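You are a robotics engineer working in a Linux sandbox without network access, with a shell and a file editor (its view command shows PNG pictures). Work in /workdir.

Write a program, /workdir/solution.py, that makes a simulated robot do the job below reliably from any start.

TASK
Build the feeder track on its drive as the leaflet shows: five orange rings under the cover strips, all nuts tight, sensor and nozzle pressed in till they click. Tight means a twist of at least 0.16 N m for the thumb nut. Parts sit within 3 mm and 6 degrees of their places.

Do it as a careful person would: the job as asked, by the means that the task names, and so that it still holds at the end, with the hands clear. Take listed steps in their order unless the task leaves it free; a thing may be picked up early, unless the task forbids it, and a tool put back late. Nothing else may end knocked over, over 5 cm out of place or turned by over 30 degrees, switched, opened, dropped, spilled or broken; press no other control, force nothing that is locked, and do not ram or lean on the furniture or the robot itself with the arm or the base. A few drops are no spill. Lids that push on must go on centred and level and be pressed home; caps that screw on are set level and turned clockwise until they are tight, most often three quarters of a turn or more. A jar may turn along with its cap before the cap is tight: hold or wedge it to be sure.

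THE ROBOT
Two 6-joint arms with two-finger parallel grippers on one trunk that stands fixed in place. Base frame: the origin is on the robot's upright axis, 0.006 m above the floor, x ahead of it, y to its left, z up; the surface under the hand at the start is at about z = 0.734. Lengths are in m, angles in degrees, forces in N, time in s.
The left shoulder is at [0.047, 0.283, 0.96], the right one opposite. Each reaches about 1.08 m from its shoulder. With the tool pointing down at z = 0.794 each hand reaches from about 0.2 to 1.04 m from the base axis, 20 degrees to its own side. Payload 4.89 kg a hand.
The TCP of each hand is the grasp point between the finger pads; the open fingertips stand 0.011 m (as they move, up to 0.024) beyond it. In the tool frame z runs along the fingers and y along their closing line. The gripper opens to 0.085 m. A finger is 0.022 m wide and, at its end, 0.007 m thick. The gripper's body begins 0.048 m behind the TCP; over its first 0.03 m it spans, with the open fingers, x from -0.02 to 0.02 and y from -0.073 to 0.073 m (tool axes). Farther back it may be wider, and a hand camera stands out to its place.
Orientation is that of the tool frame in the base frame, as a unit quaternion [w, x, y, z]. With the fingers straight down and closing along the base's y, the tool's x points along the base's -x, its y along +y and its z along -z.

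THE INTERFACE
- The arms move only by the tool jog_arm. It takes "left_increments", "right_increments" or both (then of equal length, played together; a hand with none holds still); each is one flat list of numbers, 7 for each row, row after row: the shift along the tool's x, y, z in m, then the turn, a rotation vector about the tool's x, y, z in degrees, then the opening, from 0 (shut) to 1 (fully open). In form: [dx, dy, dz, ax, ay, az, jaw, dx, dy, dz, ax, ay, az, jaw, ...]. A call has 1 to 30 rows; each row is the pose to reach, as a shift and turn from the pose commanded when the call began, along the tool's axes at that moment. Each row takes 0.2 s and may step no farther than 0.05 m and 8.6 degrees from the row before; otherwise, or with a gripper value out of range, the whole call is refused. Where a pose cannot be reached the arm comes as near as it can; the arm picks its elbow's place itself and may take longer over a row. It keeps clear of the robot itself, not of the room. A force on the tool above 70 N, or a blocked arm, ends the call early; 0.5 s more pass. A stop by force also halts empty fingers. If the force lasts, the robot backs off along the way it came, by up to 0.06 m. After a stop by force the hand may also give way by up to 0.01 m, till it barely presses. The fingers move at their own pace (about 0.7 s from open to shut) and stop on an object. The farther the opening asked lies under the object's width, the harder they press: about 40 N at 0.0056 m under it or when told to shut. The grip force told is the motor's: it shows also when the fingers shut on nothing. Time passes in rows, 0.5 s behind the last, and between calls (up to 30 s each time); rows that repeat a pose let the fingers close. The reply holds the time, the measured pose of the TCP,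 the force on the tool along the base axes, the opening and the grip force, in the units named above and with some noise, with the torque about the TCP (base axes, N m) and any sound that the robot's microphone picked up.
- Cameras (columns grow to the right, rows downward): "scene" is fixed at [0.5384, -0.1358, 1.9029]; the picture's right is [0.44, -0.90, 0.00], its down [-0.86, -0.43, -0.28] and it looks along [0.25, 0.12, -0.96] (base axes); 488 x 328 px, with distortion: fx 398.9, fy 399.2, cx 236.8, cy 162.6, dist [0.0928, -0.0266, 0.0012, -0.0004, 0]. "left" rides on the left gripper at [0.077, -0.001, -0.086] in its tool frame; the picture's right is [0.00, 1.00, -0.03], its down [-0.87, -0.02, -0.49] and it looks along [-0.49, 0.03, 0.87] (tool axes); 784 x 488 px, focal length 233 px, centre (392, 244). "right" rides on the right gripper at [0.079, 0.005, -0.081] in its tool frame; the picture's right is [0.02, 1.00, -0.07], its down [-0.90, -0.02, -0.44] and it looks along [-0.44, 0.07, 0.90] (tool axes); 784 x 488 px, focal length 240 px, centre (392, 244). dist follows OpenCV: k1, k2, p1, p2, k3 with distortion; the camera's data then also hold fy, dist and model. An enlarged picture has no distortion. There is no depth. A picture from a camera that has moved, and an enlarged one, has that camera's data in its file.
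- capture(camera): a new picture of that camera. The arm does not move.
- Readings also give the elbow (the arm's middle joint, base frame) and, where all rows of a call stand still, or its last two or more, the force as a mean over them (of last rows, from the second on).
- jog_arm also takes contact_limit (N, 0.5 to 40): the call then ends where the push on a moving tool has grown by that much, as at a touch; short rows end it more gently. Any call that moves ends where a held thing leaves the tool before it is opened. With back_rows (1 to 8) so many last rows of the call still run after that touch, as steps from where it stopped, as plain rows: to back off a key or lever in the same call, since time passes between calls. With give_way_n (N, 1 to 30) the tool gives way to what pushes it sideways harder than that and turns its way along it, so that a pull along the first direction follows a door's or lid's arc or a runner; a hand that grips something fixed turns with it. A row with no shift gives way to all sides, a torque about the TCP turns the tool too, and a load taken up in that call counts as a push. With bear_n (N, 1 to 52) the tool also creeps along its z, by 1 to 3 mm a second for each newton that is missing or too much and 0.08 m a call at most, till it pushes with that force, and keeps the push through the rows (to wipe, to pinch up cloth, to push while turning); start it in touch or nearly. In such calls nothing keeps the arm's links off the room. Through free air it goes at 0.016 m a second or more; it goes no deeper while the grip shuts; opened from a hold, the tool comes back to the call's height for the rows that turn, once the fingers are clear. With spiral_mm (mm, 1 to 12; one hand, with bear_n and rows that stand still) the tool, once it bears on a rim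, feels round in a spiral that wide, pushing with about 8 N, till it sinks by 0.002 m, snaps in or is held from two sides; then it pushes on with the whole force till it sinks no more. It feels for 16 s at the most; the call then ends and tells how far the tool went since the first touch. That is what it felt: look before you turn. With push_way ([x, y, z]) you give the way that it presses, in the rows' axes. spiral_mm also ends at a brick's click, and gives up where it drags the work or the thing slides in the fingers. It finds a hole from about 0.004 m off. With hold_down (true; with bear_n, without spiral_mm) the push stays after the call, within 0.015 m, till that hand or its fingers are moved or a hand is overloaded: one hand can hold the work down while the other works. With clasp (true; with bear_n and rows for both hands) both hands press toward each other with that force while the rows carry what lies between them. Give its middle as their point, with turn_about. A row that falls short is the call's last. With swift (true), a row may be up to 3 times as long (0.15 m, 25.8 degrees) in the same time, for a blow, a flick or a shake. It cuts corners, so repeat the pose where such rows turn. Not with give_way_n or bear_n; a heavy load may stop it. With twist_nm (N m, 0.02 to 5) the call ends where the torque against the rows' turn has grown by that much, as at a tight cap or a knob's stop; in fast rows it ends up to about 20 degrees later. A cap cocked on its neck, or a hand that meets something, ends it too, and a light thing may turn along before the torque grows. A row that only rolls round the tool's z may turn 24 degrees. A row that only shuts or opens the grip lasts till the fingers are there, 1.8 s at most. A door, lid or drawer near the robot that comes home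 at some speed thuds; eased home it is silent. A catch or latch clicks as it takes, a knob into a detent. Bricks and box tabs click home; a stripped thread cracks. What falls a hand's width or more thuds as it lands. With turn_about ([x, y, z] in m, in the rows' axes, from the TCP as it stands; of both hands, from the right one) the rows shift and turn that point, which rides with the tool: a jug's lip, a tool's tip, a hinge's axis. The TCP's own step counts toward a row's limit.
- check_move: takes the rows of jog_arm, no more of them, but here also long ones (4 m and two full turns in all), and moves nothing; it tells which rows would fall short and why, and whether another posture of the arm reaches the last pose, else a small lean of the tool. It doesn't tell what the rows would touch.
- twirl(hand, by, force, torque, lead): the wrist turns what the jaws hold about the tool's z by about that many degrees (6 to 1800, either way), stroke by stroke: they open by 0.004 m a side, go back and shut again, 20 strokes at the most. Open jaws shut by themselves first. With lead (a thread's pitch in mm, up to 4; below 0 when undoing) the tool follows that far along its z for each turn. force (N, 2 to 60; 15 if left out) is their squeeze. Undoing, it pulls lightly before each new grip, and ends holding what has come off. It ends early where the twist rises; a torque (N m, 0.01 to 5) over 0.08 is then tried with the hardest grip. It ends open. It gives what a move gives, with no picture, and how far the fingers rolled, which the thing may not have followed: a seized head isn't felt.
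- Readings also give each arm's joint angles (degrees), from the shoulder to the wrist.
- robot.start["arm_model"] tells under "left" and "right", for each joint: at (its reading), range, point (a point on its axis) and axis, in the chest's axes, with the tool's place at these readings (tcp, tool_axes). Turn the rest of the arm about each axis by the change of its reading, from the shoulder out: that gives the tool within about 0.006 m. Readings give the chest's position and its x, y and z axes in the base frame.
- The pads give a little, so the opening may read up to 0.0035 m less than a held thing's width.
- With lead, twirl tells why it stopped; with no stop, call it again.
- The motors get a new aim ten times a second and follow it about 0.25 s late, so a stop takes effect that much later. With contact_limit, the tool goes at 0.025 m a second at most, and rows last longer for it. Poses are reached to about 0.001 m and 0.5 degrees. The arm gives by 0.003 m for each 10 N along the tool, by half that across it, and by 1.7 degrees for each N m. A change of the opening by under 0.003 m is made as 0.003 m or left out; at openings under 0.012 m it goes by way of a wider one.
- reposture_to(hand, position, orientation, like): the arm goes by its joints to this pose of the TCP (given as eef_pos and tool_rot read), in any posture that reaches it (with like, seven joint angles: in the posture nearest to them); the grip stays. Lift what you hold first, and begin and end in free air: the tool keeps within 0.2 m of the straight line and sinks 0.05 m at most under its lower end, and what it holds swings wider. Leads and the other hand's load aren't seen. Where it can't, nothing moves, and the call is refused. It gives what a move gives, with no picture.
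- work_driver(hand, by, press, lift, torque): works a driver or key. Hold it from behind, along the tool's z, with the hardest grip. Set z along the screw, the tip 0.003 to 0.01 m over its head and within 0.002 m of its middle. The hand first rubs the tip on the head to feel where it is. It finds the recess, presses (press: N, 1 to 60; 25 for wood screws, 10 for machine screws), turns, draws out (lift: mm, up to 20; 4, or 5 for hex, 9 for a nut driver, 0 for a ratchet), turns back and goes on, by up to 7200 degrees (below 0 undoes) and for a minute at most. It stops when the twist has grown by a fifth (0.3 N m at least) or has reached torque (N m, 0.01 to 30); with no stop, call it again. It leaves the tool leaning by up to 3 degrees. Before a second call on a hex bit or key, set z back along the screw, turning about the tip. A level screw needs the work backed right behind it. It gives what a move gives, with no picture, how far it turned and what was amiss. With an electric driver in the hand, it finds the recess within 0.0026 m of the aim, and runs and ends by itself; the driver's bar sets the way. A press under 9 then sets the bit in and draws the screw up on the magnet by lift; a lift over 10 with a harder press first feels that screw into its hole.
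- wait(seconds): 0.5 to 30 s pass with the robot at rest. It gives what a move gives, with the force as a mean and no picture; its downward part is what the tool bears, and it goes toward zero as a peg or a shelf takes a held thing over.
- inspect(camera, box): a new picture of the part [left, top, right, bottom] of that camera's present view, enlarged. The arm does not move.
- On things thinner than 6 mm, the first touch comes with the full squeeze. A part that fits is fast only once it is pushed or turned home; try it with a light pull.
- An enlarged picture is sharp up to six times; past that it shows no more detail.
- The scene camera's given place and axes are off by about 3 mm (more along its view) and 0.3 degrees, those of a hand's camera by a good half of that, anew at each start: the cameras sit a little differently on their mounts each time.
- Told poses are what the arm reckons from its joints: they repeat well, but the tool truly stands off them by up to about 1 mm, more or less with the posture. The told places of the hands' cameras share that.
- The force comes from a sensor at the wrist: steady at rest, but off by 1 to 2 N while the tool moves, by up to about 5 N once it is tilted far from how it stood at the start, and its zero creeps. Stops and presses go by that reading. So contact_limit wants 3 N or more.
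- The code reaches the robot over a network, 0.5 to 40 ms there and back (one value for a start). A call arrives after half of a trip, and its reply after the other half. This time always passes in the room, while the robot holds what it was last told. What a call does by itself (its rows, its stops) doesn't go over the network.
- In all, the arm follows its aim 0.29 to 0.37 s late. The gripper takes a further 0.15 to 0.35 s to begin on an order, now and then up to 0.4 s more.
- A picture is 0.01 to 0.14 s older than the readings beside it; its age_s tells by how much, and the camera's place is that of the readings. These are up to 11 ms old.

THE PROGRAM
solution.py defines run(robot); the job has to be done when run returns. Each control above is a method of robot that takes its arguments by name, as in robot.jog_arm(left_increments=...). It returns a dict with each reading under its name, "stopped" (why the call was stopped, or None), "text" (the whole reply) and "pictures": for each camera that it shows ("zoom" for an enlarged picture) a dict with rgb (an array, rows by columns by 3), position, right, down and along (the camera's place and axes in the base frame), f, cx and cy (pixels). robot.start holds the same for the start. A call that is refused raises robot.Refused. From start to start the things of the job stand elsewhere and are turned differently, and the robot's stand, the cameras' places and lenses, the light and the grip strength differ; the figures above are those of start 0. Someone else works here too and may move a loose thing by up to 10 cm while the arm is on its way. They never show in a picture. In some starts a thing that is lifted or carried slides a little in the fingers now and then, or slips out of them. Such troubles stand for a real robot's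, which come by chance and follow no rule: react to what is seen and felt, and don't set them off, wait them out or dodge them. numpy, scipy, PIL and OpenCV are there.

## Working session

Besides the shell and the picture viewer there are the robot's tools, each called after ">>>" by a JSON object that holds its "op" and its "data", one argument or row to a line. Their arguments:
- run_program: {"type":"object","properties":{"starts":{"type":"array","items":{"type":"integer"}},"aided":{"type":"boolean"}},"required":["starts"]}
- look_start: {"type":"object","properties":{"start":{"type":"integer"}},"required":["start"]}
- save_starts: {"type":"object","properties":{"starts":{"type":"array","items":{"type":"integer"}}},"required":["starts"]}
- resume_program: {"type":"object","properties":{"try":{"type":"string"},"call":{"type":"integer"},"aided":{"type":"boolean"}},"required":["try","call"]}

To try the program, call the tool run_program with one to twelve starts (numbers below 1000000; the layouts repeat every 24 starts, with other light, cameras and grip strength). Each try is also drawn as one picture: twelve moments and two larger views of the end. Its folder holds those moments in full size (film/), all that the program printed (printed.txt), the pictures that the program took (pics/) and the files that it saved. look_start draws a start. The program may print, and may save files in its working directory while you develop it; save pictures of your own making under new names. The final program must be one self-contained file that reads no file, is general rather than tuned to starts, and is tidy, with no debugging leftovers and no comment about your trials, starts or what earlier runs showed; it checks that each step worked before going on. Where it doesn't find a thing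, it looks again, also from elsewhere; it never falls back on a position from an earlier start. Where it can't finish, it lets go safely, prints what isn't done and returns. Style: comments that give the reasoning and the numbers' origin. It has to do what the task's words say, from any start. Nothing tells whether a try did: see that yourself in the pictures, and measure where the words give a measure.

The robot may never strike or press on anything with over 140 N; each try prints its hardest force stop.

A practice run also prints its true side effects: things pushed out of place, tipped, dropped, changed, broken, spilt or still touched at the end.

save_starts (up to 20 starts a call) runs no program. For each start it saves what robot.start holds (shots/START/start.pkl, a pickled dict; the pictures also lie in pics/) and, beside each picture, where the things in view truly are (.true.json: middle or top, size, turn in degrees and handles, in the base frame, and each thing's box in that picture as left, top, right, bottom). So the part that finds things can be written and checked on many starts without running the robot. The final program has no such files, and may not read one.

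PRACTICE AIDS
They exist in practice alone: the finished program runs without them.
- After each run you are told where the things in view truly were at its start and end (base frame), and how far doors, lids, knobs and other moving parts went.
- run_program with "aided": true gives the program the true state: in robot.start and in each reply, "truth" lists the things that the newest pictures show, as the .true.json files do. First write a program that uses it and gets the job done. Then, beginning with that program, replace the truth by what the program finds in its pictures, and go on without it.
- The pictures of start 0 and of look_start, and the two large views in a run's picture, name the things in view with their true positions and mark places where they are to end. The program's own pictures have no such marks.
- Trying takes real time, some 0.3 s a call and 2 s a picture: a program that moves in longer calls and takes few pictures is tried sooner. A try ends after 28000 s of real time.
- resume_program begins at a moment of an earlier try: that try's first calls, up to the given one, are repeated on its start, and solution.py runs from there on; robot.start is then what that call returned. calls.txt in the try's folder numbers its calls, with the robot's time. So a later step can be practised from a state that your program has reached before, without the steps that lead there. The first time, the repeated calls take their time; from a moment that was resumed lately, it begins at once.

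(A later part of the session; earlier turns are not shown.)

```bash
cd /workdir && cat src/10_geometry.py src/20_shapes.py src/25_parts.py
```

```text
import collections
import copy
import functools
import itertools

import cv2
import numpy as np
from scipy import ndimage
from scipy.spatial.transform import Rotation

MM = 0.001
X, Y, Z = np.eye(3)


# ----------------------------------------------------------------------------------------------
# Poses: 4 x 4 matrices; lengths in m, angles in degrees
# ----------------------------------------------------------------------------------------------

def pose(rotation=np.eye(3), place=(0, 0, 0)):
    T = np.eye(4)
    T[:3, :3], T[:3, 3] = rotation, place
    return T


def shift(*place):
    return pose(place=np.ravel(place))


def turn(axis, degrees):
    x, y, z = axis
    K = np.array([[0, -z, y], [z, 0, -x], [-y, x, 0]])
    a = np.radians(degrees)
    return pose(np.eye(3) + np.sin(a) * K + (1 - np.cos(a)) * K @ K)


def inverse(T):
    return pose(T[:3, :3].T, -T[:3, :3].T @ T[:3, 3])


def apply(T, points):
    return np.asarray(points) @ T[:3, :3].T + T[:3, 3]


def unit(v):
    return v / np.maximum(np.linalg.norm(v, axis=-1, keepdims=True), 1e-12)


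def dot(a, b):
    return (a * b).sum(-1)


def angle(a, b):
    return float(np.degrees(np.arccos(np.clip(unit(a) @ unit(b), -1, 1))))


def heading(v):
    return float(np.degrees(np.arctan2(v[1], v[0])))


def wrap(degrees):
    return (degrees + 180) % 360 - 180


def rotation_vector(T):
    return Rotation.from_matrix(T[:3, :3]).as_rotvec(degrees=True)


def rotation_by(vector):
    size = np.linalg.norm(vector)
    return turn(unit(np.asarray(vector, float)), size)


def apart(A, B):
    """Distance and angle between two poses."""
    cosine = (np.trace(A[:3, :3].T @ B[:3, :3]) - 1) / 2
    return np.linalg.norm(A[:3, 3] - B[:3, 3]), np.degrees(np.arccos(np.clip(cosine, -1, 1)))


def between(A, B, share):
    T = A @ rotation_by(share * rotation_vector(inverse(A) @ B))
    T[:3, 3] = A[:3, 3] + share * (B[:3, 3] - A[:3, 3])
    return T


def swing(a, b):
    """The shortest turn that takes direction a to direction b."""
    axis = np.cross(a, b)
    if np.linalg.norm(axis) < 1e-9:
        axis = np.cross(a, X if abs(a[0]) < 0.9 else Y)
    return turn(unit(axis), angle(a, b))


def about(point, rotation):
    return shift(point) @ rotation @ shift(-np.asarray(point))


def raised(T, height):
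    return shift(0, 0, height) @ T


# ----------------------------------------------------------------------------------------------
# Shapes: stacks of prisms and cylinders along z, and the edges that a camera sees of them
# ----------------------------------------------------------------------------------------------

class Prism:
    """A convex outline (anticlockwise) drawn out from z0 to z1."""

    def __init__(self, outline, z0, z1, is_round=False):
        self.outline, self.z0, self.z1, self.is_round = np.array(outline, float), z0, z1, is_round
        self.sides = np.roll(self.outline, -1, 0) - self.outline
        self.normals = unit(np.c_[self.sides[:, 1], -self.sides[:, 0]])
        self.middle = self.outline.mean(0)
        self.corners = np.array([[x, y, z] for z in (z0, z1) for x, y in self.outline])
        self.planes = np.vstack([np.c_[self.normals, np.zeros(len(self.normals))], Z, -Z])
        self.offsets = np.r_[(self.normals * self.outline).sum(1), z1, -z0]
        counts = [1 if is_round else self.samples(np.linalg.norm(s)) for s in self.sides]
        self.side_of = np.repeat(np.arange(len(counts)), counts)
        share = np.concatenate([self.spread(n) for n in counts])
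        self.rim = self.outline[self.side_of] + share[:, None] * self.sides[self.side_of]

    @staticmethod
    def samples(length):
        return int(np.clip(length / (2.1 * MM), 3, 32))

    @staticmethod
    def spread(count):
        return 0.04 + 0.92 * (np.arange(count) + 0.5) / count

    def moved(self, T):
        return Prism(self.outline @ T[:2, :2].T + T[:2, 3], self.z0 + T[2, 3], self.z1 + T[2, 3], self.is_round)

    def edges(self, eye):
        """Points on all edges, their directions, and how many of their two faces the eye sees."""
        facing = self.planes @ eye > self.offsets
        along = np.c_[unit(self.sides)[self.side_of], np.zeros(len(self.rim))]
        points = [np.c_[self.rim, np.full(len(self.rim), z)] for z in (self.z1, self.z0)]
        directions = [along, along]
        faces = [facing[self.side_of].astype(int) + cap for cap in facing[-2:]]
        if self.is_round:
            radius = np.linalg.norm(self.rim[0] - self.middle)
            to_eye = eye[:2] - self.middle
            cosine = radius / max(np.linalg.norm(to_eye), 1e-9)
            a = np.arctan2(to_eye[1], to_eye[0]) + np.arccos(min(cosine, 1)) * np.array([-1, 1])
            posts, seen = self.middle + radius * np.c_[np.cos(a), np.sin(a)], [cosine < 1] * 2
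        else:
            posts, seen = self.outline, facing[:-2].astype(int) + np.roll(facing[:-2], 1)
        zs = self.z0 + (self.z1 - self.z0) * self.spread(self.samples(self.z1 - self.z0))
        points.append(np.c_[np.repeat(posts, len(zs), 0), np.tile(zs, len(posts))])
        directions.append(np.tile(Z, (len(points[-1]), 1)))
        faces.append(np.repeat(seen, len(zs)))
        return np.vstack(points), np.vstack(directions), np.concatenate(faces)

    def depth(self, points):
        """How far points lie outside (below 0: inside)."""
        return (points @ self.planes.T - self.offsets).max(-1)

    def hides(self, points, eye, skin=0.15 * MM):
        room = self.offsets - skin - points @ self.planes.T
        rate = (eye - points) @ self.planes.T
        cut = room / np.where(np.abs(rate) < 1e-12, 1e-12, rate)
        enters = np.where(rate < 0, cut, 0).max(1)
        leaves = np.where(rate >= 0, cut, 1).min(1)
        return np.maximum(enters, 0) < np.minimum(leaves, 1)


def box(length, width, z0, z1, x=0.0, y=0.0):
    corners = np.array([[-1, -1], [1, -1], [1, 1], [-1, 1]]) * [length / 2, width / 2]
    return Prism(corners + [x, y], z0, z1)


def disc(diameter, z0, z1, x=0.0, y=0.0):
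    count = 20 if diameter < 9 * MM else 40
    a = np.arange(count) * 2 * np.pi / count
    radius = diameter / 2 / np.cos(np.pi / count)
    return Prism(radius * np.c_[np.cos(a), np.sin(a)] + [x, y], z0, z1, is_round=True)


class Shape:
    def __init__(self, solids, holes=()):
        self.solids, self.holes = list(solids), list(holes)
        self.corners = np.vstack([s.corners for s in self.solids])
        self.low, self.high = self.corners.min(0), self.corners.max(0)
        self.middle, self.size = (self.low + self.high) / 2, self.high - self.low
        self.is_long = self.size[0] > 0.1
        volumes = [cv2.contourArea(np.float32(s.outline)) * (s.z1 - s.z0) for s in self.solids]
        self.centroid = np.average([s.corners.mean(0) for s in self.solids], 0, volumes)
        self.skin = np.vstack([self.corners] + [np.c_[s.rim, np.full(len(s.rim), z)]
                                                for s in self.solids for z in (s.z0, s.z1)])

    def edges(self, eye):
        """The edge points in plain sight of the eye, and their directions (shape's frame)."""
        points, directions = [], []
        for solid in self.solids:
            p, d, faces = solid.edges(eye)
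            seen = faces > 0
            for other in self.solids:
                if other is not solid and seen.any():
                    seen[seen] = ~other.hides(p[seen], eye)
            points.append(p[seen])
            directions.append(d[seen])
        for hole in self.holes:
            p, d, _ = hole.edges(eye)
            n = len(hole.rim)
            mouth = slice(0, n) if eye[2] > hole.z1 else slice(n, 2 * n)
            p, d = p[mouth], d[mouth]
            seen = np.full(n, abs(unit(eye - p[0])[2]) > 0.25)
            for solid in self.solids:
                seen &= ~solid.hides(p, eye)
            points.append(p[seen])
            directions.append(d[seen])
        return np.vstack(points), np.vstack(directions)


# ----------------------------------------------------------------------------------------------
# The kit. Sizes are in mm, measured in close pictures from several sides; the whole kit comes
# some percent larger or smaller, which the drive and the bed tell.
# ----------------------------------------------------------------------------------------------

STUDS = [(x, y) for y in (23.1, -23.1) for x in (50, -50)]
SOCKET_X = 94           # the bed's square sockets; STOP is at +x, AIR at -x
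STUD_HEIGHT, DRIVE_HEIGHT = 30.5, 78

# For each kind: how many there are; its colour and the share of its outline that has it at least;
# how well a true match scores; after how many degrees round z it looks the same (0: round); and
# the ways it can lie, as turns away from upright.
Kind = collections.namedtuple("Kind", "count colour share likeness period lies")
UPRIGHT, ON_SIDE, UPSIDE_DOWN = (X, 0), (X, 90), (X, 180)
KINDS = {
    "bed": Kind(1, "grey", 0.8, 0.9, 180, [UPRIGHT]),
    "rail": Kind(2, "green", 0.7, 0.9, 180, [UPRIGHT, ON_SIDE]),
    "holder": Kind(1, "grey", 0.7, 0.85, 180, [UPRIGHT, ON_SIDE]),
    "strip": Kind(2, "grey", 0.8, 0.85, 360, [UPRIGHT, (X, 133), (X, -90)]),
    "big rack": Kind(1, "wood", 0.45, 0.6, 180, [UPRIGHT]),
    "ring rack": Kind(1, "wood", 0.45, 0.7, 180, [UPRIGHT]),
    "stop": Kind(1, "red", 0.6, 0.85, 180, [UPRIGHT, ON_SIDE, (Y, 90), (X, 39), UPSIDE_DOWN]),
    "air": Kind(1, "blue", 0.6, 0.85, 180, [UPRIGHT, ON_SIDE, (Y, 90), (X, 39), UPSIDE_DOWN]),
    "ring": Kind(5, "orange", 0.25, 0.93, 0, [UPRIGHT, UPSIDE_DOWN]),
    "nut": Kind(4, "brass", 0.45, 0.93, 0, [UPRIGHT, ON_SIDE, (X, 51), UPSIDE_DOWN]),
    "nozzle": Kind(1, "brass", 0.4, 0.74, 0, [UPRIGHT, (X, 93), (X, 75), UPSIDE_DOWN]),
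    "sensor": Kind(1, "dark", 0.35, 0.76, 0, [UPRIGHT, (X, 94), (X, 81), UPSIDE_DOWN]),
}


@functools.lru_cache(None)
def kit_shape(kind, scale):
    """A thing's shape. Parts stand on z = 0 as built in; the drive has its top there."""
    k = scale * MM

    def slab(*sizes):
        return box(*np.multiply(sizes, k))

    def rod(*sizes):
        return disc(*np.multiply(sizes, k))

    def block(bore):
        return [slab(19.8, 31.7, 8, 30), slab(11.8, 11.8, 0.3, 8)], [rod(bore, 15, 30)]

    def rack(length, width, batten, aside, short):
        return [slab(length, width, 0, 6)] + [slab(length - short, batten, 6, 14.5, 0, y)
                                              for y in (-aside, aside)], []

    return Shape(*{
        "drive": lambda: ([slab(167.5, 53.9, -11, 0), slab(223.2, 91.2, -DRIVE_HEIGHT, -70.5)]
                          + [rod(5, 0, STUD_HEIGHT, x, y) for x, y in STUDS], []),
        "drive body": lambda: ([slab(180, 52, -70, -11)]
                               + [rod(9, -70.5, -65, x, y) for x in (-103, 103) for y in (-37, 37)], []),
        "bed": lambda: ([slab(229.5, 59, 0, 8)],
                        [rod(5.8, 0, 8, x, y) for x, y in STUDS]
                        + [slab(12.6, 12.6, 0, 8, x) for x in (-SOCKET_X, SOCKET_X)]),
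        "rail": lambda: ([slab(215.5, 12.8, 0, 9)], [rod(5.8, 0, 9, x) for x in (-50, 50)]),
        "strip": lambda: ([slab(159.4, 16.8, 0, 3), slab(27.8, 2.8, 3, 17.8, 0, 7)],
                          [rod(5.8, 0, 3, x, 2) for x in (-50, 50)]),
        "stop": lambda: block(12.3),
        "air": lambda: block(8.3),
        "ring": lambda: ([rod(31.9, 0, 4.5), rod(29.5, 4.5, 6.9)], [rod(22.8, 0, 6.9)]),
        "nut": lambda: ([rod(21.6, 6, 16.6), rod(11.8, 0, 6)], [rod(5.5, 0, 16.6)]),
        "sensor": lambda: ([rod(11.8, 0.3, 14), rod(17.8, 14, 19), rod(13.8, 19, 37.9),
                            rod(9, 37.9, 42.7)], []),
        "nozzle": lambda: ([rod(7.9, 0.4, 14), rod(17, 14, 22), rod(13.8, 22, 35.8),
                            rod(12, 35.8, 38.7)], []),
        "holder": lambda: ([slab(220, 48, 0, 18)], []),
        "big rack": lambda: rack(278, 191, 9.5, 28.8, 0),
        "ring rack": lambda: rack(254, 48, 5, 8, 12),
        # The leaflet leans back at 62 degrees from its foot at y = 0: steps that enclose it.
        "leaflet": lambda: ([slab(470, 320 - 20 * n, 0, 20 * n + 25, 0, 155) for n in range(15)], []),
    }[kind]())


# A step of the leaflet: the part, its place and turn on the drive, the height at which its foot
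# meets what guides it, and the block that it goes into, if any.
Step = collections.namedtuple("Step", "name kind place yaw entry guide", defaults=[None])
STEPS = [
    Step("bed", "bed", (0, 0, 0), 0, STUD_HEIGHT),
    Step("far rail", "rail", (0, 23.1, 8), 0, STUD_HEIGHT),
    Step("near rail", "rail", (0, -23.1, 8), 0, STUD_HEIGHT),
    Step("stop block", "stop", (SOCKET_X, 0, 0), 0, 9),
    # The rings' places are 33 apart; half a millimetre more gives each some room to drop in.
    *(Step(f"ring {n + 1}", "ring", (33.5 * (2 - n), 0, 8), 0, 17) for n in range(5)),
    Step("air block", "air", (-SOCKET_X, 0, 0), 0, 9),
    Step("far cover strip", "strip", (0, 21.1, 17), 0, STUD_HEIGHT),
    Step("near cover strip", "strip", (0, -21.1, 17), 180, STUD_HEIGHT),
    *(Step(f"thumb nut {n + 1}", "nut", (x, y, 20), 0, STUD_HEIGHT) for n, (x, y) in enumerate(STUDS)),
    Step("nozzle", "nozzle", (-SOCKET_X, 0, 16), 0, 30, "air"),
    Step("sensor", "sensor", (SOCKET_X, 0, 16), 0, 30, "stop"),
]
```

```bash
cd /workdir && cat src/30_vision.py src/35_relief.py src/40_arm.py
```

```text
# ----------------------------------------------------------------------------------------------
# The gripper's shape, and pictures
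# ----------------------------------------------------------------------------------------------

FULL_OPENING = 0.085


def fingertip(opening):
    """How far the tips stand beyond the TCP: they swing on a 57 mm link, 11 mm out when open."""
    return 0.011 + np.sqrt(0.0571 ** 2 - (opening / 2 - 0.0054) ** 2) - 0.0434


def gripper_pieces(opening):
    """Convex pieces of the hand as (half width along x, outline in y and z of the tool)."""
    y, z = opening / 2, fingertip(opening)
    finger = [
        (0.011, [(y, z), (y, z - 0.038), (y + 0.0075, z - 0.038), (y + 0.0075, z)]),
        (0.008, [(y + 0.007, z - 0.004), (y + 0.007, z - 0.040), (y + 0.015, z - 0.040),
                 (y + 0.015, z - 0.013), (y + 0.012, z - 0.004)]),
        (0.0195, [(y + 0.002, z - 0.043), (0.006, -0.076), (0.020, -0.083), (y + 0.015, z - 0.053),
                  (y + 0.013, z - 0.045), (y + 0.007, z - 0.042)]),
        (0.014, [(y + 0.008, z - 0.044), (0.030, -0.090), (y + 0.031, z - 0.100),
                 (y + 0.031, z - 0.054), (y + 0.026, z - 0.051)])]
    mirrored = [(half, [(-a, b) for a, b in outline[::-1]]) for half, outline in finger]
    palm = [(0.018, [(-0.020, -0.048), (-0.040, -0.075), (0.040, -0.075), (0.020, -0.048)]),
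            (0.035, [(-0.020, -0.061), (-0.043, -0.150), (0.043, -0.150), (0.020, -0.061)])]
    return finger + mirrored + palm


class View:
    """A picture with its camera's pose and, for a hand camera, the tool's pose and the hand."""

    def __init__(self, picture, camera, tool=None, hand=None):
        self.rgb = np.ascontiguousarray(picture["rgb"][..., :3], np.uint8)
        self.f, self.centre = picture["f"], np.array([picture["cx"], picture["cy"]]) - 0.5
        self.size = np.array(self.rgb.shape[1::-1])
        self.camera, self.tool, self.hand = camera, tool, hand
        # The root evens out contrast between the dark and the bright parts of a picture.
        self.tone = cv2.GaussianBlur(np.sqrt(self.rgb.astype(np.float32) + 10) * 22, (0, 0), 0.8)
        self.hidden, self.step_maps = np.zeros(self.rgb.shape[:2], np.uint8), {}
        if tool is not None:
            for half, outline in gripper_pieces(hand.opening):
                corners = [(x, y, max(z, -0.085)) for x in (-half, half) for y, z in outline]
                self.paint(self.hidden, apply(tool, corners))
            self.hidden = self.grown(self.hidden, 1.2 * MM * self.f / 0.11 + 1)

    @property
    def eye(self):
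        return self.camera[:3, 3]

    def maps(self):
        """How well each pixel suits each colour (0..1), with the grey table as the white point."""
        balanced = cv2.GaussianBlur(self.rgb.astype(np.float32), (0, 0), 1) / np.float32(self.hand.grey)
        hue, saturation, value = cv2.split(cv2.cvtColor(balanced, cv2.COLOR_RGB2HSV))
        hue = (hue + 60) % 360 - 60

        def band(values, *corners):
            return np.interp(values, corners, [0, 1, 1, 0][:len(corners)]).astype(np.float32)

        return {"red": band(hue, -30, -18, 9, 16) * band(saturation, 0.25, 0.45),
                "orange": band(hue, 8, 16, 32, 40) * band(saturation, 0.35, 0.75),
                "wood": band(hue, 10, 18, 40, 50) * band(saturation, 0.12, 0.28),
                "brass": band(hue, 29, 38, 60, 72) * band(saturation + (hue - 38) / 50, 0.3, 0.6)
                * band(saturation, 0.1, 0.22),
                "green": band(hue, 120, 140, 175, 190) * band(saturation, 0.12, 0.28),
                "blue": band(hue, 190, 205, 235, 250) * band(saturation, 0.25, 0.45),
                "grey": 1 - band(saturation, 0.15, 0.3),
                "pale": (1 - band(saturation, 0.2, 0.35)) * band(value, 1.1, 1.35),
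                "dark": (1 - band(saturation, 0.25, 0.45)) * (1 - band(value, 0.45, 0.85))}

    def from_tool(self):
        """The same view with the tool's frame for a base frame."""
        view = copy.copy(self)
        view.camera = inverse(self.tool) @ self.camera
        return view

    @staticmethod
    def grown(mask, pixels):
        size = 2 * int(round(pixels)) + 1
        return cv2.dilate(mask, cv2.getStructuringElement(cv2.MORPH_ELLIPSE, (size, size)))

    def project(self, points):
        local = (points - self.eye) @ self.camera[:3, :3]
        return self.f * local[..., :2] / np.maximum(local[..., 2:], 0.005) + self.centre

    def rays(self, pixels):
        flat = (np.asarray(pixels, float) - self.centre) / self.f
        return unit(flat @ self.camera[:3, :2].T + self.camera[:3, 2])

    def at_height(self, pixels, z):
        rays = self.rays(pixels)
        return self.eye + rays * (z - self.eye[2]) / np.minimum(rays[..., 2:], -1e-3)

    def pixel_size(self, point):
        return max((point - self.eye) @ self.camera[:3, 2], 0.01) / self.f

    def paint(self, mask, corners):
        hull = cv2.convexHull(np.round(8 * self.project(corners)).astype(np.int32))
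        cv2.fillConvexPoly(mask, hull, 1, shift=3)

    def silhouette(self, outlines):
        mask = np.zeros_like(self.hidden)
        for corners in outlines:
            self.paint(mask, corners)
        return mask

    def shows(self, pixels, border=3):
        inside = ((pixels >= border) & (pixels <= self.size - 1 - border)).all(-1)
        at = np.clip(np.round(pixels).astype(int), 0, self.size - 1)
        return inside & (self.hidden[at[..., 1], at[..., 0]] == 0)

    @staticmethod
    def read(image, pixels):
        pixels = pixels.astype(np.float32)
        return cv2.remap(image, pixels[..., 0], pixels[..., 1], cv2.INTER_LINEAR,
                         borderMode=cv2.BORDER_REPLICATE)

    def rough_steps(self, points, normals, near):
        """Clarity of the colour steps within about a millimetre of edge points, for quick searches."""
        shrink = int(np.ceil(0.6 * MM / self.pixel_size(near)))
        if shrink not in self.step_maps:
            steps = colour_steps(cv2.blur(self.tone, (shrink, shrink))[::shrink, ::shrink])
            self.step_maps[shrink] = np.array([cv2.blur(cv2.dilate(steps_toward(steps, degrees), None), (3, 3))
                                               for degrees in range(0, 180, 15)])
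        ways = np.round(np.degrees(np.arctan2(normals[:, 1], normals[:, 0])) / 15).astype(int) % 12
        at = (np.clip(self.project(points) + shrink / 2, 0, self.size - 1) / shrink).astype(int)
        return self.step_maps[shrink][ways, at[..., 1], at[..., 0]]

    def contrast(self, pixels, normals, reach):
        """Strength of the colour step across each edge point, for offsets -reach .. reach."""
        steps = np.arange(-reach - 1, reach + 2)
        line = pixels[:, None] + steps[None, :, None] * normals[:, None]
        aside = 1.5 * normals[:, None, ::-1] * [1, -1]
        left, middle, right = (self.read(self.tone, line + k * aside) for k in (-1, 0, 1))
        mean = (left + middle + right) / 3
        across = np.linalg.norm(mean[:, 2:] - mean[:, :-2], axis=-1) / 2
        along = np.linalg.norm(right - left, axis=-1)[:, 1:-1] / 3
        return np.maximum(across - along, 0) * self.shows(line[:, 1:-1], 1)


# ----------------------------------------------------------------------------------------------
# Fitting a shape's edges to pictures
# ----------------------------------------------------------------------------------------------

FAINT_EDGE = 2.5    # grey levels a pixel: just above the grain
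CLEAR_EDGE = 8.0


def edges_in(view, shape, T, blockers=()):
    """Edge points of a posed shape that a view shows: base frame, pixels and pixel normals."""
    points, directions = shape.edges(apply(np.linalg.inv(T), view.eye))
    points, directions = apply(T, points), directions @ T[:3, :3].T
    pixels = view.project(points)
    along = view.project(points + 1e-5 * directions) - pixels
    seen = view.shows(pixels)
    seen &= np.abs((unit(points - view.eye) * directions).sum(1)) < 0.97
    for other in blockers:
        back = inverse(other.T)
        for solid in other.shape.solids:
            seen &= ~solid.hides(apply(back, points), apply(back, view.eye), -0.3 * MM)
    return points[seen], pixels[seen], unit(along[seen, ::-1] * [1, -1])


def nearest_steps(view, pixels, normals, reach):
    """For each edge point the offset to the likeliest colour step, and how clear that is (0..1)."""
    n = int(np.ceil(reach)) + 1
    strength = view.contrast(pixels, normals, n)
    before, here, after = strength[:, :-2], strength[:, 1:-1], strength[:, 2:]
    offsets = np.arange(-n + 1, n)
    peaks = (here >= before) & (here > after) & (here > FAINT_EDGE) & (before > 0) & (after > 0)
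    merit = peaks * np.sqrt(here) * np.exp(-(offsets / reach) ** 2)
    rows, best = np.arange(len(pixels)), merit.argmax(1)
    a, b, c = before[rows, best], here[rows, best], after[rows, best]
    offset = offsets[best] + 0.5 * (a - c) / np.minimum(a - 2 * b + c, -1e-6) * peaks[rows, best]
    return offset, peaks[rows, best] * np.minimum(b / CLEAR_EDGE, 1)


def settle_edges(edges_of, views, x, sigmas, reaches):
    """Gauss-Newton on the distances between model edges and colour steps, searching ever nearer.

    edges_of(view, x) gives pixels, normals and the pixels' change along the normals with x.
    x starts from and is held to its given value by sigmas."""
    start, prior = x.copy(), 1 / np.square(sigmas)
    for reach in reaches:
        matrix, right = np.diag(prior), prior * (start - x)
        for view in views:
            pixels, normals, slopes, pixel = edges_of(view, x)
            if len(pixels) < 3:
                continue
            span = max(reach * MM / pixel, 1.5)
            offsets, weights = nearest_steps(view, pixels, normals, span)
            # Neighbouring points share their errors, so each counts as good to 0.4 mm only.
            weights = weights / (1 + (2 * offsets / span) ** 2) ** 2 / (1 + (0.4 * MM / pixel) ** 2)
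            matrix += slopes.T @ (slopes * weights[:, None])
            right += slopes.T @ (offsets * weights)
        x = x + np.linalg.solve(matrix, right)
    return x


def pad_edges():
    """Edges of the open pads (22 x 37.5 mm: 1.5 mm of rubber on 5 mm of metal), tool frame."""
    points, directions = [], []
    y, z = 42.65, 11.0
    lines = [((11, y + 1.5, z - 35), (11, y + 1.5, z - 6)),
             ((11, y + 6.5, z - 35), (11, y + 6.5, z - 12)),
             ((11, y + 2, z - 37.5), (11, y + 6, z - 37.5)),
             ((-6, y, z), (6, y, z)),
             ((-11, y, z - 35), (-11, y, z - 6))]
    for (a, b), side in itertools.product(lines, (-1, 1)):
        line = np.linspace(a, b, 20) * [MM, side * MM, MM]
        points.append(line)
        directions.append(np.tile(unit(line[-1] - line[0]), (20, 1)))
    return np.vstack(points), np.vstack(directions)


def true_mount(pictures, told):
    """A hand camera is told up to 4 mm off; its own fingers in the pictures show where it sits."""
    points, directions = pad_edges()

    def mount(x):
        return told @ shift(x[:3] * MM) @ rotation_by(x[3:])

    def edges_of(view, x):
        def seen(x, points):
            view.camera = mount(x)
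            return view.project(points)
        pixels = seen(x, points)
        normals = unit((seen(x, points + 1e-5 * directions) - pixels)[:, ::-1] * [1, -1])
        slopes = [((seen(x + d, points) - pixels) * normals).sum(1) / 1e-3 for d in 1e-3 * np.eye(6)]
        return pixels, normals, np.transpose(slopes), 0.11 / view.f

    # The pads' edges lie close together, so a coarse search over the camera's place comes first.
    views = [View(picture, told) for picture in pictures]
    trials = np.mgrid[-6:6.1:0.5, -6:7.1:0.5, -11:11.1:1].reshape(3, -1).T
    local = apply(inverse(told), points) - trials[:, None] * MM
    merit = 0
    for view in views:
        normals = edges_of(view, np.zeros(6))[1]
        pixels = view.f * local[..., :2] / local[..., 2:] + view.centre
        soft = cv2.GaussianBlur(view.tone.mean(-1), (0, 0), 2.5)
        slope = sum(view.read(slopes, pixels) * n for slopes, n in zip(np.gradient(soft)[::-1], normals.T))
        merit = merit + np.minimum(np.abs(slope), 4).sum(1)
    x = settle_edges(edges_of, views, np.r_[trials[np.argmax(merit)], 0, 0, 0],
                     [2, 2, 3, 0.15, 0.15, 0.15], (1, 0.8, 0.6, 0.4, 0.3, 0.3))
    return mount(x)


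def fit(shape, T, views, reaches, sigmas=(10, 10, 10, 10, 10, 10), frame=np.eye(3), blockers=(),
        size_sigma=1e-4):
    """Refines a pose. sigmas: how far it may be off, in mm and degrees along the frame's axes.

    With size_sigma (percent) the size is fitted too; the pose's axes then have that length."""
    middle = apply(T, shape.middle)

    def posed(x):
        change = rotation_by(frame @ x[3:6]) @ pose(np.eye(3) * (1 + x[6] / 100))
        return shift(frame @ x[:3] * MM) @ about(middle, change) @ T

    def edges_of(view, x):
        points, pixels, normals = edges_in(view, shape, posed(x), blockers)
        axes = view.camera[:3, :3]
        outward = (normals * (pixels - view.centre)).sum(1, keepdims=True) / view.f
        pull = (normals @ axes[:, :2].T - outward * axes[:, 2]) * view.f
        pull /= (points - view.eye) @ axes[:, 2:]
        lever = points - middle - frame @ x[:3] * MM
        slopes = np.c_[pull @ frame * MM, np.radians(np.cross(lever, pull) @ frame),
                       (lever * pull).sum(1) / 100]
        return pixels, normals, slopes, view.pixel_size(middle)

    return posed(settle_edges(edges_of, views, np.zeros(7), [*sigmas, size_sigma], reaches))


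def edge_score(shape, T, views, tolerance, blockers=()):
    """The share of a posed shape's edges that have a colour step within the tolerance (mm)."""
    found, count = 0.0, 0
    for view in views:
        _, pixels, normals = edges_in(view, shape, T, blockers)
        if len(pixels):
            span = max(tolerance * MM / view.pixel_size(T[:3, 3]), 1.3)
            n = int(np.ceil(span))
            clear = np.clip((view.contrast(pixels, normals, n) - 0.6 * FAINT_EDGE) / CLEAR_EDGE, 0, 1)
            found += (clear * np.exp(-0.5 * (np.arange(-n, n + 1) / span) ** 2)).max(1).sum()
            count += len(pixels)
    return found / (count + 15)


# ----------------------------------------------------------------------------------------------
# What stands in the way
# ----------------------------------------------------------------------------------------------

class Thing:
    def __init__(self, kind, scale, T):
        self.kind, self.scale, self.T = kind, scale, T
        self.shape = kit_shape(kind, scale)

    @property
    def middle(self):
        return apply(self.T, self.shape.middle)

    @property
    def corners(self):
        return apply(self.T, self.shape.corners)

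    @property
    def outlines(self):
        return [apply(self.T, solid.corners) for solid in self.shape.solids]

    def at(self, T):
        return Thing(self.kind, self.scale, T)


class Relief:
    """The height of the table and the things on it, each grown sideways by a margin."""

    CORNER, CELLS = np.array([0.2, -1.0]), np.array([1200, 2000])      # one cell a millimetre

    def __init__(self, table, things, margin):
        self.heights = np.full(self.CELLS[::-1], table, np.float32)
        solids = [corners for thing in things for corners in thing.outlines]
        for corners in sorted(solids, key=lambda c: c[:, 2].max()):
            hull = cv2.convexHull(np.round(8 * (corners[:, :2] - self.CORNER) / MM).astype(np.int32))
            top = float(corners[:, 2].max())
            cv2.fillConvexPoly(self.heights, hull, top, shift=3)
            cv2.polylines(self.heights, [hull], True, top, max(round(2 * margin / MM), 1), shift=3)

    def under(self, points):
        cells = np.clip(np.round((points[..., :2] - self.CORNER) / MM).astype(int), 0, self.CELLS - 1)
        return self.heights[cells[..., 1], cells[..., 0]]

    def headroom(self, points):
        return float((points[:, 2] - self.under(points)).min())


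# ----------------------------------------------------------------------------------------------
# The arms
# ----------------------------------------------------------------------------------------------

# Link sizes, from robot.start["arm_model"] turned back to zero readings. The left arm is the
# mirror image of the right one.
ARM_BASE = np.array([0.06, -0.42, 0.96])
UPPER_ARM, FOREARM, WRIST_ASIDE, WRIST_AHEAD, HAND_LENGTH = 0.425, 0.392, 0.134, 0.100, 0.242
LONGEST_STRETCH = 0.812     # upper arm and forearm with 13 degrees left in the elbow
MIRROR = np.diag([1.0, -1, 1, 1])
POINTING_DOWN = pose(np.diag([-1.0, 1, -1]))
GIVE = 0.4 * MM             # how far arm and pads yield to a newton along the tool
FINGER_GAP = 3.5 * MM       # between each open pad and a part


def open_for(width):
    return max(width + 2 * FINGER_GAP, 0.0125)     # narrower openings go by way of a wider one


class Posture:
    """The elbow-up posture of an arm for a tool pose, or for an array of them."""

    def __init__(self, side, T):
        self.flip = MIRROR if side == "left" else np.eye(4)
        x, y, z, place = np.moveaxis((self.flip @ T @ self.flip)[..., :3, :], -1, 0)
        self.wrist = place - HAND_LENGTH * z - ARM_BASE
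        radius = np.maximum(np.linalg.norm(self.wrist[..., :2], axis=-1), WRIST_ASIDE + 0.01)
        base = np.arctan2(self.wrist[..., 1], self.wrist[..., 0]) - np.arcsin(WRIST_ASIDE / radius)
        self.ahead = np.stack([np.cos(base), np.sin(base), 0 * base], -1)
        aside = self.ahead[..., [1, 0, 2]] * [-1, 1, 1]
        self.bend = np.degrees(np.arccos(np.clip(dot(z, aside), -1, 1)))
        self.roll = self.flip[1, 1] * np.degrees(np.arctan2(dot(x, aside), dot(y, aside)))
        nod = np.arctan2(-dot(z, self.ahead), -z[..., 2])
        self.out = dot(self.wrist, self.ahead) - WRIST_AHEAD * np.cos(nod)
        self.up = self.wrist[..., 2] + WRIST_AHEAD * np.sin(nod)
        self.stretch = np.hypot(self.out, self.up)
        self.outward = self.ahead @ self.flip[:3, :3]

    def feasible(self, spare=0.0):
        return ((0.3 < self.stretch) & (self.stretch < LONGEST_STRETCH - spare)
                & (abs(self.bend - 90) < 62) & (abs(self.roll) < 170))

    def joints(self):
        """The wrist's two ends, the forearm's end and the elbow."""
        opening = np.arccos(min((UPPER_ARM ** 2 + self.stretch ** 2 - FOREARM ** 2)
                                / (2 * UPPER_ARM * self.stretch), 1))
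        lean = np.arctan2(self.out, self.up) - opening
        in_plane = [(dot(self.wrist, self.ahead), self.wrist[2]), (self.out, self.up),
                    (UPPER_ARM * np.sin(lean), UPPER_ARM * np.cos(lean))]
        return apply(self.flip, ARM_BASE + [self.wrist, *(a * self.ahead + b * Z for a, b in in_plane)])


def camera_pose(picture):
    u, _, vt = np.linalg.svd(np.transpose([picture[k] for k in ("right", "down", "along")]))
    return pose(u @ vt, picture["position"])


def attitude(direction, yaw):
    """The tool pointing down and turned by yaw, then swung to point along the direction."""
    return swing(-Z, direction) @ turn(Z, yaw) @ POINTING_DOWN


def yaw_of(T):
    return heading((swing(T[:3, 2], -Z) @ T @ POINTING_DOWN)[:3, 0])


def leaning(way, degrees):
    """Straight down, leant toward a level direction."""
    return np.sin(np.radians(degrees)) * way - np.cos(np.radians(degrees)) * Z


@functools.lru_cache(None)
def hand_skin(opening_mm):
    """Points on the fingers and on the rest of the hand with its camera, in the tool's frame."""
    def skin(half, outline, spacing, x=0.0):
        ring = np.vstack([np.linspace(a, b, int(np.hypot(*np.subtract(a, b)) / spacing) + 1, False)
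                          for a, b in zip(outline, outline[1:] + outline[:1])])
        return np.array([(x + dx, y, z) for y, z in ring
                         for dx in np.linspace(-half, half, int(2 * half / spacing) + 2)])

    pieces = gripper_pieces(opening_mm * MM)
    fingers = [skin(half, outline, 4 * MM) for half, outline in pieces if half < 0.012]
    rest = [skin(half, outline, 12 * MM) for half, outline in pieces if half >= 0.012]
    camera = [(-0.028, -0.068), (-0.028, -0.13), (0.028, -0.13), (0.028, -0.068)]
    return np.vstack(fingers), np.vstack(rest + [skin(0.034, camera, 12 * MM, 0.082)])


def arm_skin(side, T):
    """Points on the underside of the wrist and the forearm, whose housings are 60 mm in radius."""
    joints = [apply(T, [0, 0, -0.19]), *Posture(side, T).joints()]
    spine = np.vstack([np.linspace(a, b, 6) for a, b in zip(joints, joints[1:])])
    ball = unit(np.array([(x, y, z) for x in (-1, 0, 1) for y in (-1, 0, 1) for z in (-1.5, -0.3)]))
    return (spine[:, None] + 0.06 * ball).reshape(-1, 3)


def paced(waypoints, stride):
    """Rows along a path, at most a stride and 8 degrees apart, with a soft start and end."""
    lengths = [max(d / stride, a / 8, 1e-6) for d, a in map(apart, waypoints, waypoints[1:])]
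    marks = np.r_[0, np.cumsum(lengths)]
    count = np.arange(1, int(marks[-1]) + 4)
    speeds = np.minimum(np.minimum(count, count[::-1]) / 2.5, 1)
    places = np.interp(np.cumsum(speeds) / speeds.sum() * marks[-1], marks, np.arange(len(marks)))
    legs = np.minimum(places.astype(int), len(lengths) - 1)
    return [between(waypoints[k], waypoints[k + 1], at - k) for k, at in zip(legs, places)]


class Trouble(Exception):
    """A step did not work out."""


class Hand:
    """One arm with its gripper and camera. pose is what it reads, aim what it was last told."""

    def __init__(self, robot, side):
        self.robot, self.side = robot, side
        self.note(robot.start)
        self.aim, self.jaw = self.pose, FULL_OPENING
        self.lens = robot.start["pictures"][side]
        self.mount = self.told_mount = inverse(self.pose) @ camera_pose(self.lens)
        self.grey = None        # how this camera shows the table
        self.load = None        # the thing in the fingers, posed in the tool's frame
        self.dropped = None     # the thing that left them, where it did

    def note(self, reply):
        w, x, y, z = reply[self.side + "_tool_rot"]
        self.pose = pose(Rotation.from_quat([x, y, z, w]).as_matrix(), reply[self.side + "_eef_pos"])
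        self.opening = reply[self.side + "_grip_width"]
        self.force = np.array(reply[self.side + "_contact_force"])
        self.moment = np.array(reply[self.side + "_moment"])
        self.reply = reply

    def play(self, rows, **options):
        """Runs poses as rows; tells whether they ran to their end."""
        for first in range(0, len(rows), 30):
            batch, held = rows[first:first + 30], self.opening
            numbers = [float(n) for step in inverse(self.aim) @ np.array(batch)
                       for n in (*step[:3, 3], *rotation_vector(step), self.jaw / FULL_OPENING)]
            self.note(self.robot.jog_arm(**{self.side + "_increments": numbers}, **options))
            # After a stop or a press, the robot counts on from about where it got to.
            self.aim = self.pose if self.reply["stopped"] or "bear_n" in options else batch[-1]
            if self.load and self.opening < 0.4 * held:
                self.dropped, self.load = self.load.at(self.pose @ self.load.T), None
                raise Trouble("a part slipped out of the fingers")
            if self.reply["stopped"]:
                return False
        return True

    def move(self, *waypoints, stride=0.04, **options):
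        rows = paced([self.aim, *waypoints], stride)
        return self.play(rows + rows[-1:], **options)

    def take_bearings(self):
        """In free air the reading tells what the robot counts from, but for half a least step."""
        distance, degrees = apart(self.pose, self.aim)
        self.aim = between(self.aim, self.pose, 1 if distance > MM or degrees > 0.6 else 0.5)

    def home_in(self, T):
        """Reaches a pose as nearly as the arm can: it makes no step of less than a millimetre."""
        for _ in range(4):
            self.take_bearings()
            self.move(T, stride=0.01)
            distance, degrees = apart(self.pose, T)
            if distance < 0.7 * MM and degrees < 0.4:
                break

    def approach(self, T, limit=4):
        """Goes to a pose until it meets something for good; tells how far short of it."""
        for _ in range(4):
            before = self.pose
            if self.move(T, stride=0.004, contact_limit=limit) or apart(before, self.pose)[0] < MM:
                break
        return apart(self.pose, T)[0]

    def set_down(self, height):
        """Lowers the tool until it is borne, giving way to what guides it; tells how far above the height."""
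        free = self.force
        for _ in range(8):
            before = self.pose[2, 3]
            self.move(raised(self.aim, min(height - before, 0) - 2.5 * MM), stride=0.003, contact_limit=6)
            felt = self.force - free
            log("  down", (self.pose[2, 3] - height) / MM, felt, bool(self.reply["stopped"]))  #DEV
            if np.hypot(*felt[:2]) > 2:
                self.move(shift(GIVE * felt * [0.6, 0.6, 0.5]) @ self.aim)
            elif felt[2] > 3.5 or before - self.pose[2, 3] < 0.4 * MM or self.pose[2, 3] < height - 6 * MM:
                break
        return self.pose[2, 3] - height

    def grip(self, opening):
        self.jaw = float(np.clip(opening, 0, FULL_OPENING))
        self.play([self.aim] * 2)

    def let_go(self):
        """Opens a little and draws back; gives what it held."""
        part, self.load = self.load and self.load.at(self.pose @ self.load.T), None
        if self.jaw < self.opening - MM:
            self.grip(open_for(self.opening))
        self.play([self.within_reach(backed(self.aim, mm * MM)) for mm in (5, 12, 22, 30, 34, 34)])
        return part

    def enlarge(self, points):
        """An enlarged picture that holds the points (tool frame) as far as the camera sees them."""
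        size = np.array(self.lens["rgb"].shape[1::-1])
        local = apply(inverse(self.told_mount), points)
        pixels = self.lens["f"] * local[:, :2] / np.maximum(local[:, 2:], 0.005)
        pixels = np.clip(pixels + [self.lens["cx"], self.lens["cy"]], 0, size)
        half = size * max((np.ptp(pixels, axis=0) / size).max(), 1 / 6) / 2     # sharp up to 6 times
        middle = np.clip((pixels.min(0) + pixels.max(0)) / 2, half, size - half)
        corners = [int(round(n)) for n in (*(middle - half), *(middle + half))]
        return self.robot.inspect(camera=self.side, box=corners)["pictures"]["zoom"]

    def finger_pictures(self):
        return [self.enlarge([(x, y * side, z) for x in (-0.017, 0.017) for y in (0.035, 0.057)
                              for z in (-0.032, 0.017)]) for side in (-1, 1)]

    def view(self, points, margin):
        """A picture of the points (base frame) with a margin round them."""
        around = margin * np.vstack([np.eye(3), -np.eye(3)])
        local = apply(inverse(self.pose), np.reshape(points, (-1, 1, 3)) + around).reshape(-1, 3)
        picture = self.enlarge(local)
        tool = camera_pose(picture) @ inverse(self.told_mount)
        return View(picture, tool @ self.mount, tool, self)

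    def reaches(self, T):
        return Posture(self.side, T).feasible()

    def within_reach(self, T):
        """The pose, drawn toward the shoulder as far as need be."""
        for _ in range(3):
            posture = Posture(self.side, T)
            T = shift(-max(posture.stretch - LONGEST_STRETCH, 0) * posture.outward) @ T
        return T

    def skin(self, T):
        points = list(hand_skin(round(max(self.jaw, self.opening) / MM)))
        if self.load:
            points.append(apply(self.load.T, self.load.shape.skin))
        return np.vstack([apply(T, np.vstack(points)), arm_skin(self.side, T)])

    def sweep(self, A, B):
        """Poses from A to B, turning the way round that keeps the wrist inside its range."""
        rolled = Posture(self.side, B).roll - Posture(self.side, A).roll
        yaw = yaw_of(A)
        by = min(wrap(yaw_of(B) - yaw) + np.array([-360, 0, 360]), key=lambda by: abs(by + rolled))
        count = int(max(apart(A, B)[0] / 0.015, abs(by) / 7, angle(A[:3, 2], B[:3, 2]) / 4)) + 2
        return [shift(A[:3, 3] + share * (B[:3, 3] - A[:3, 3]))
                @ attitude(unit(A[:3, 2] + share * (B[:3, 2] - A[:3, 2])), yaw + share * by)
                for share in np.linspace(0, 1, count)]
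```

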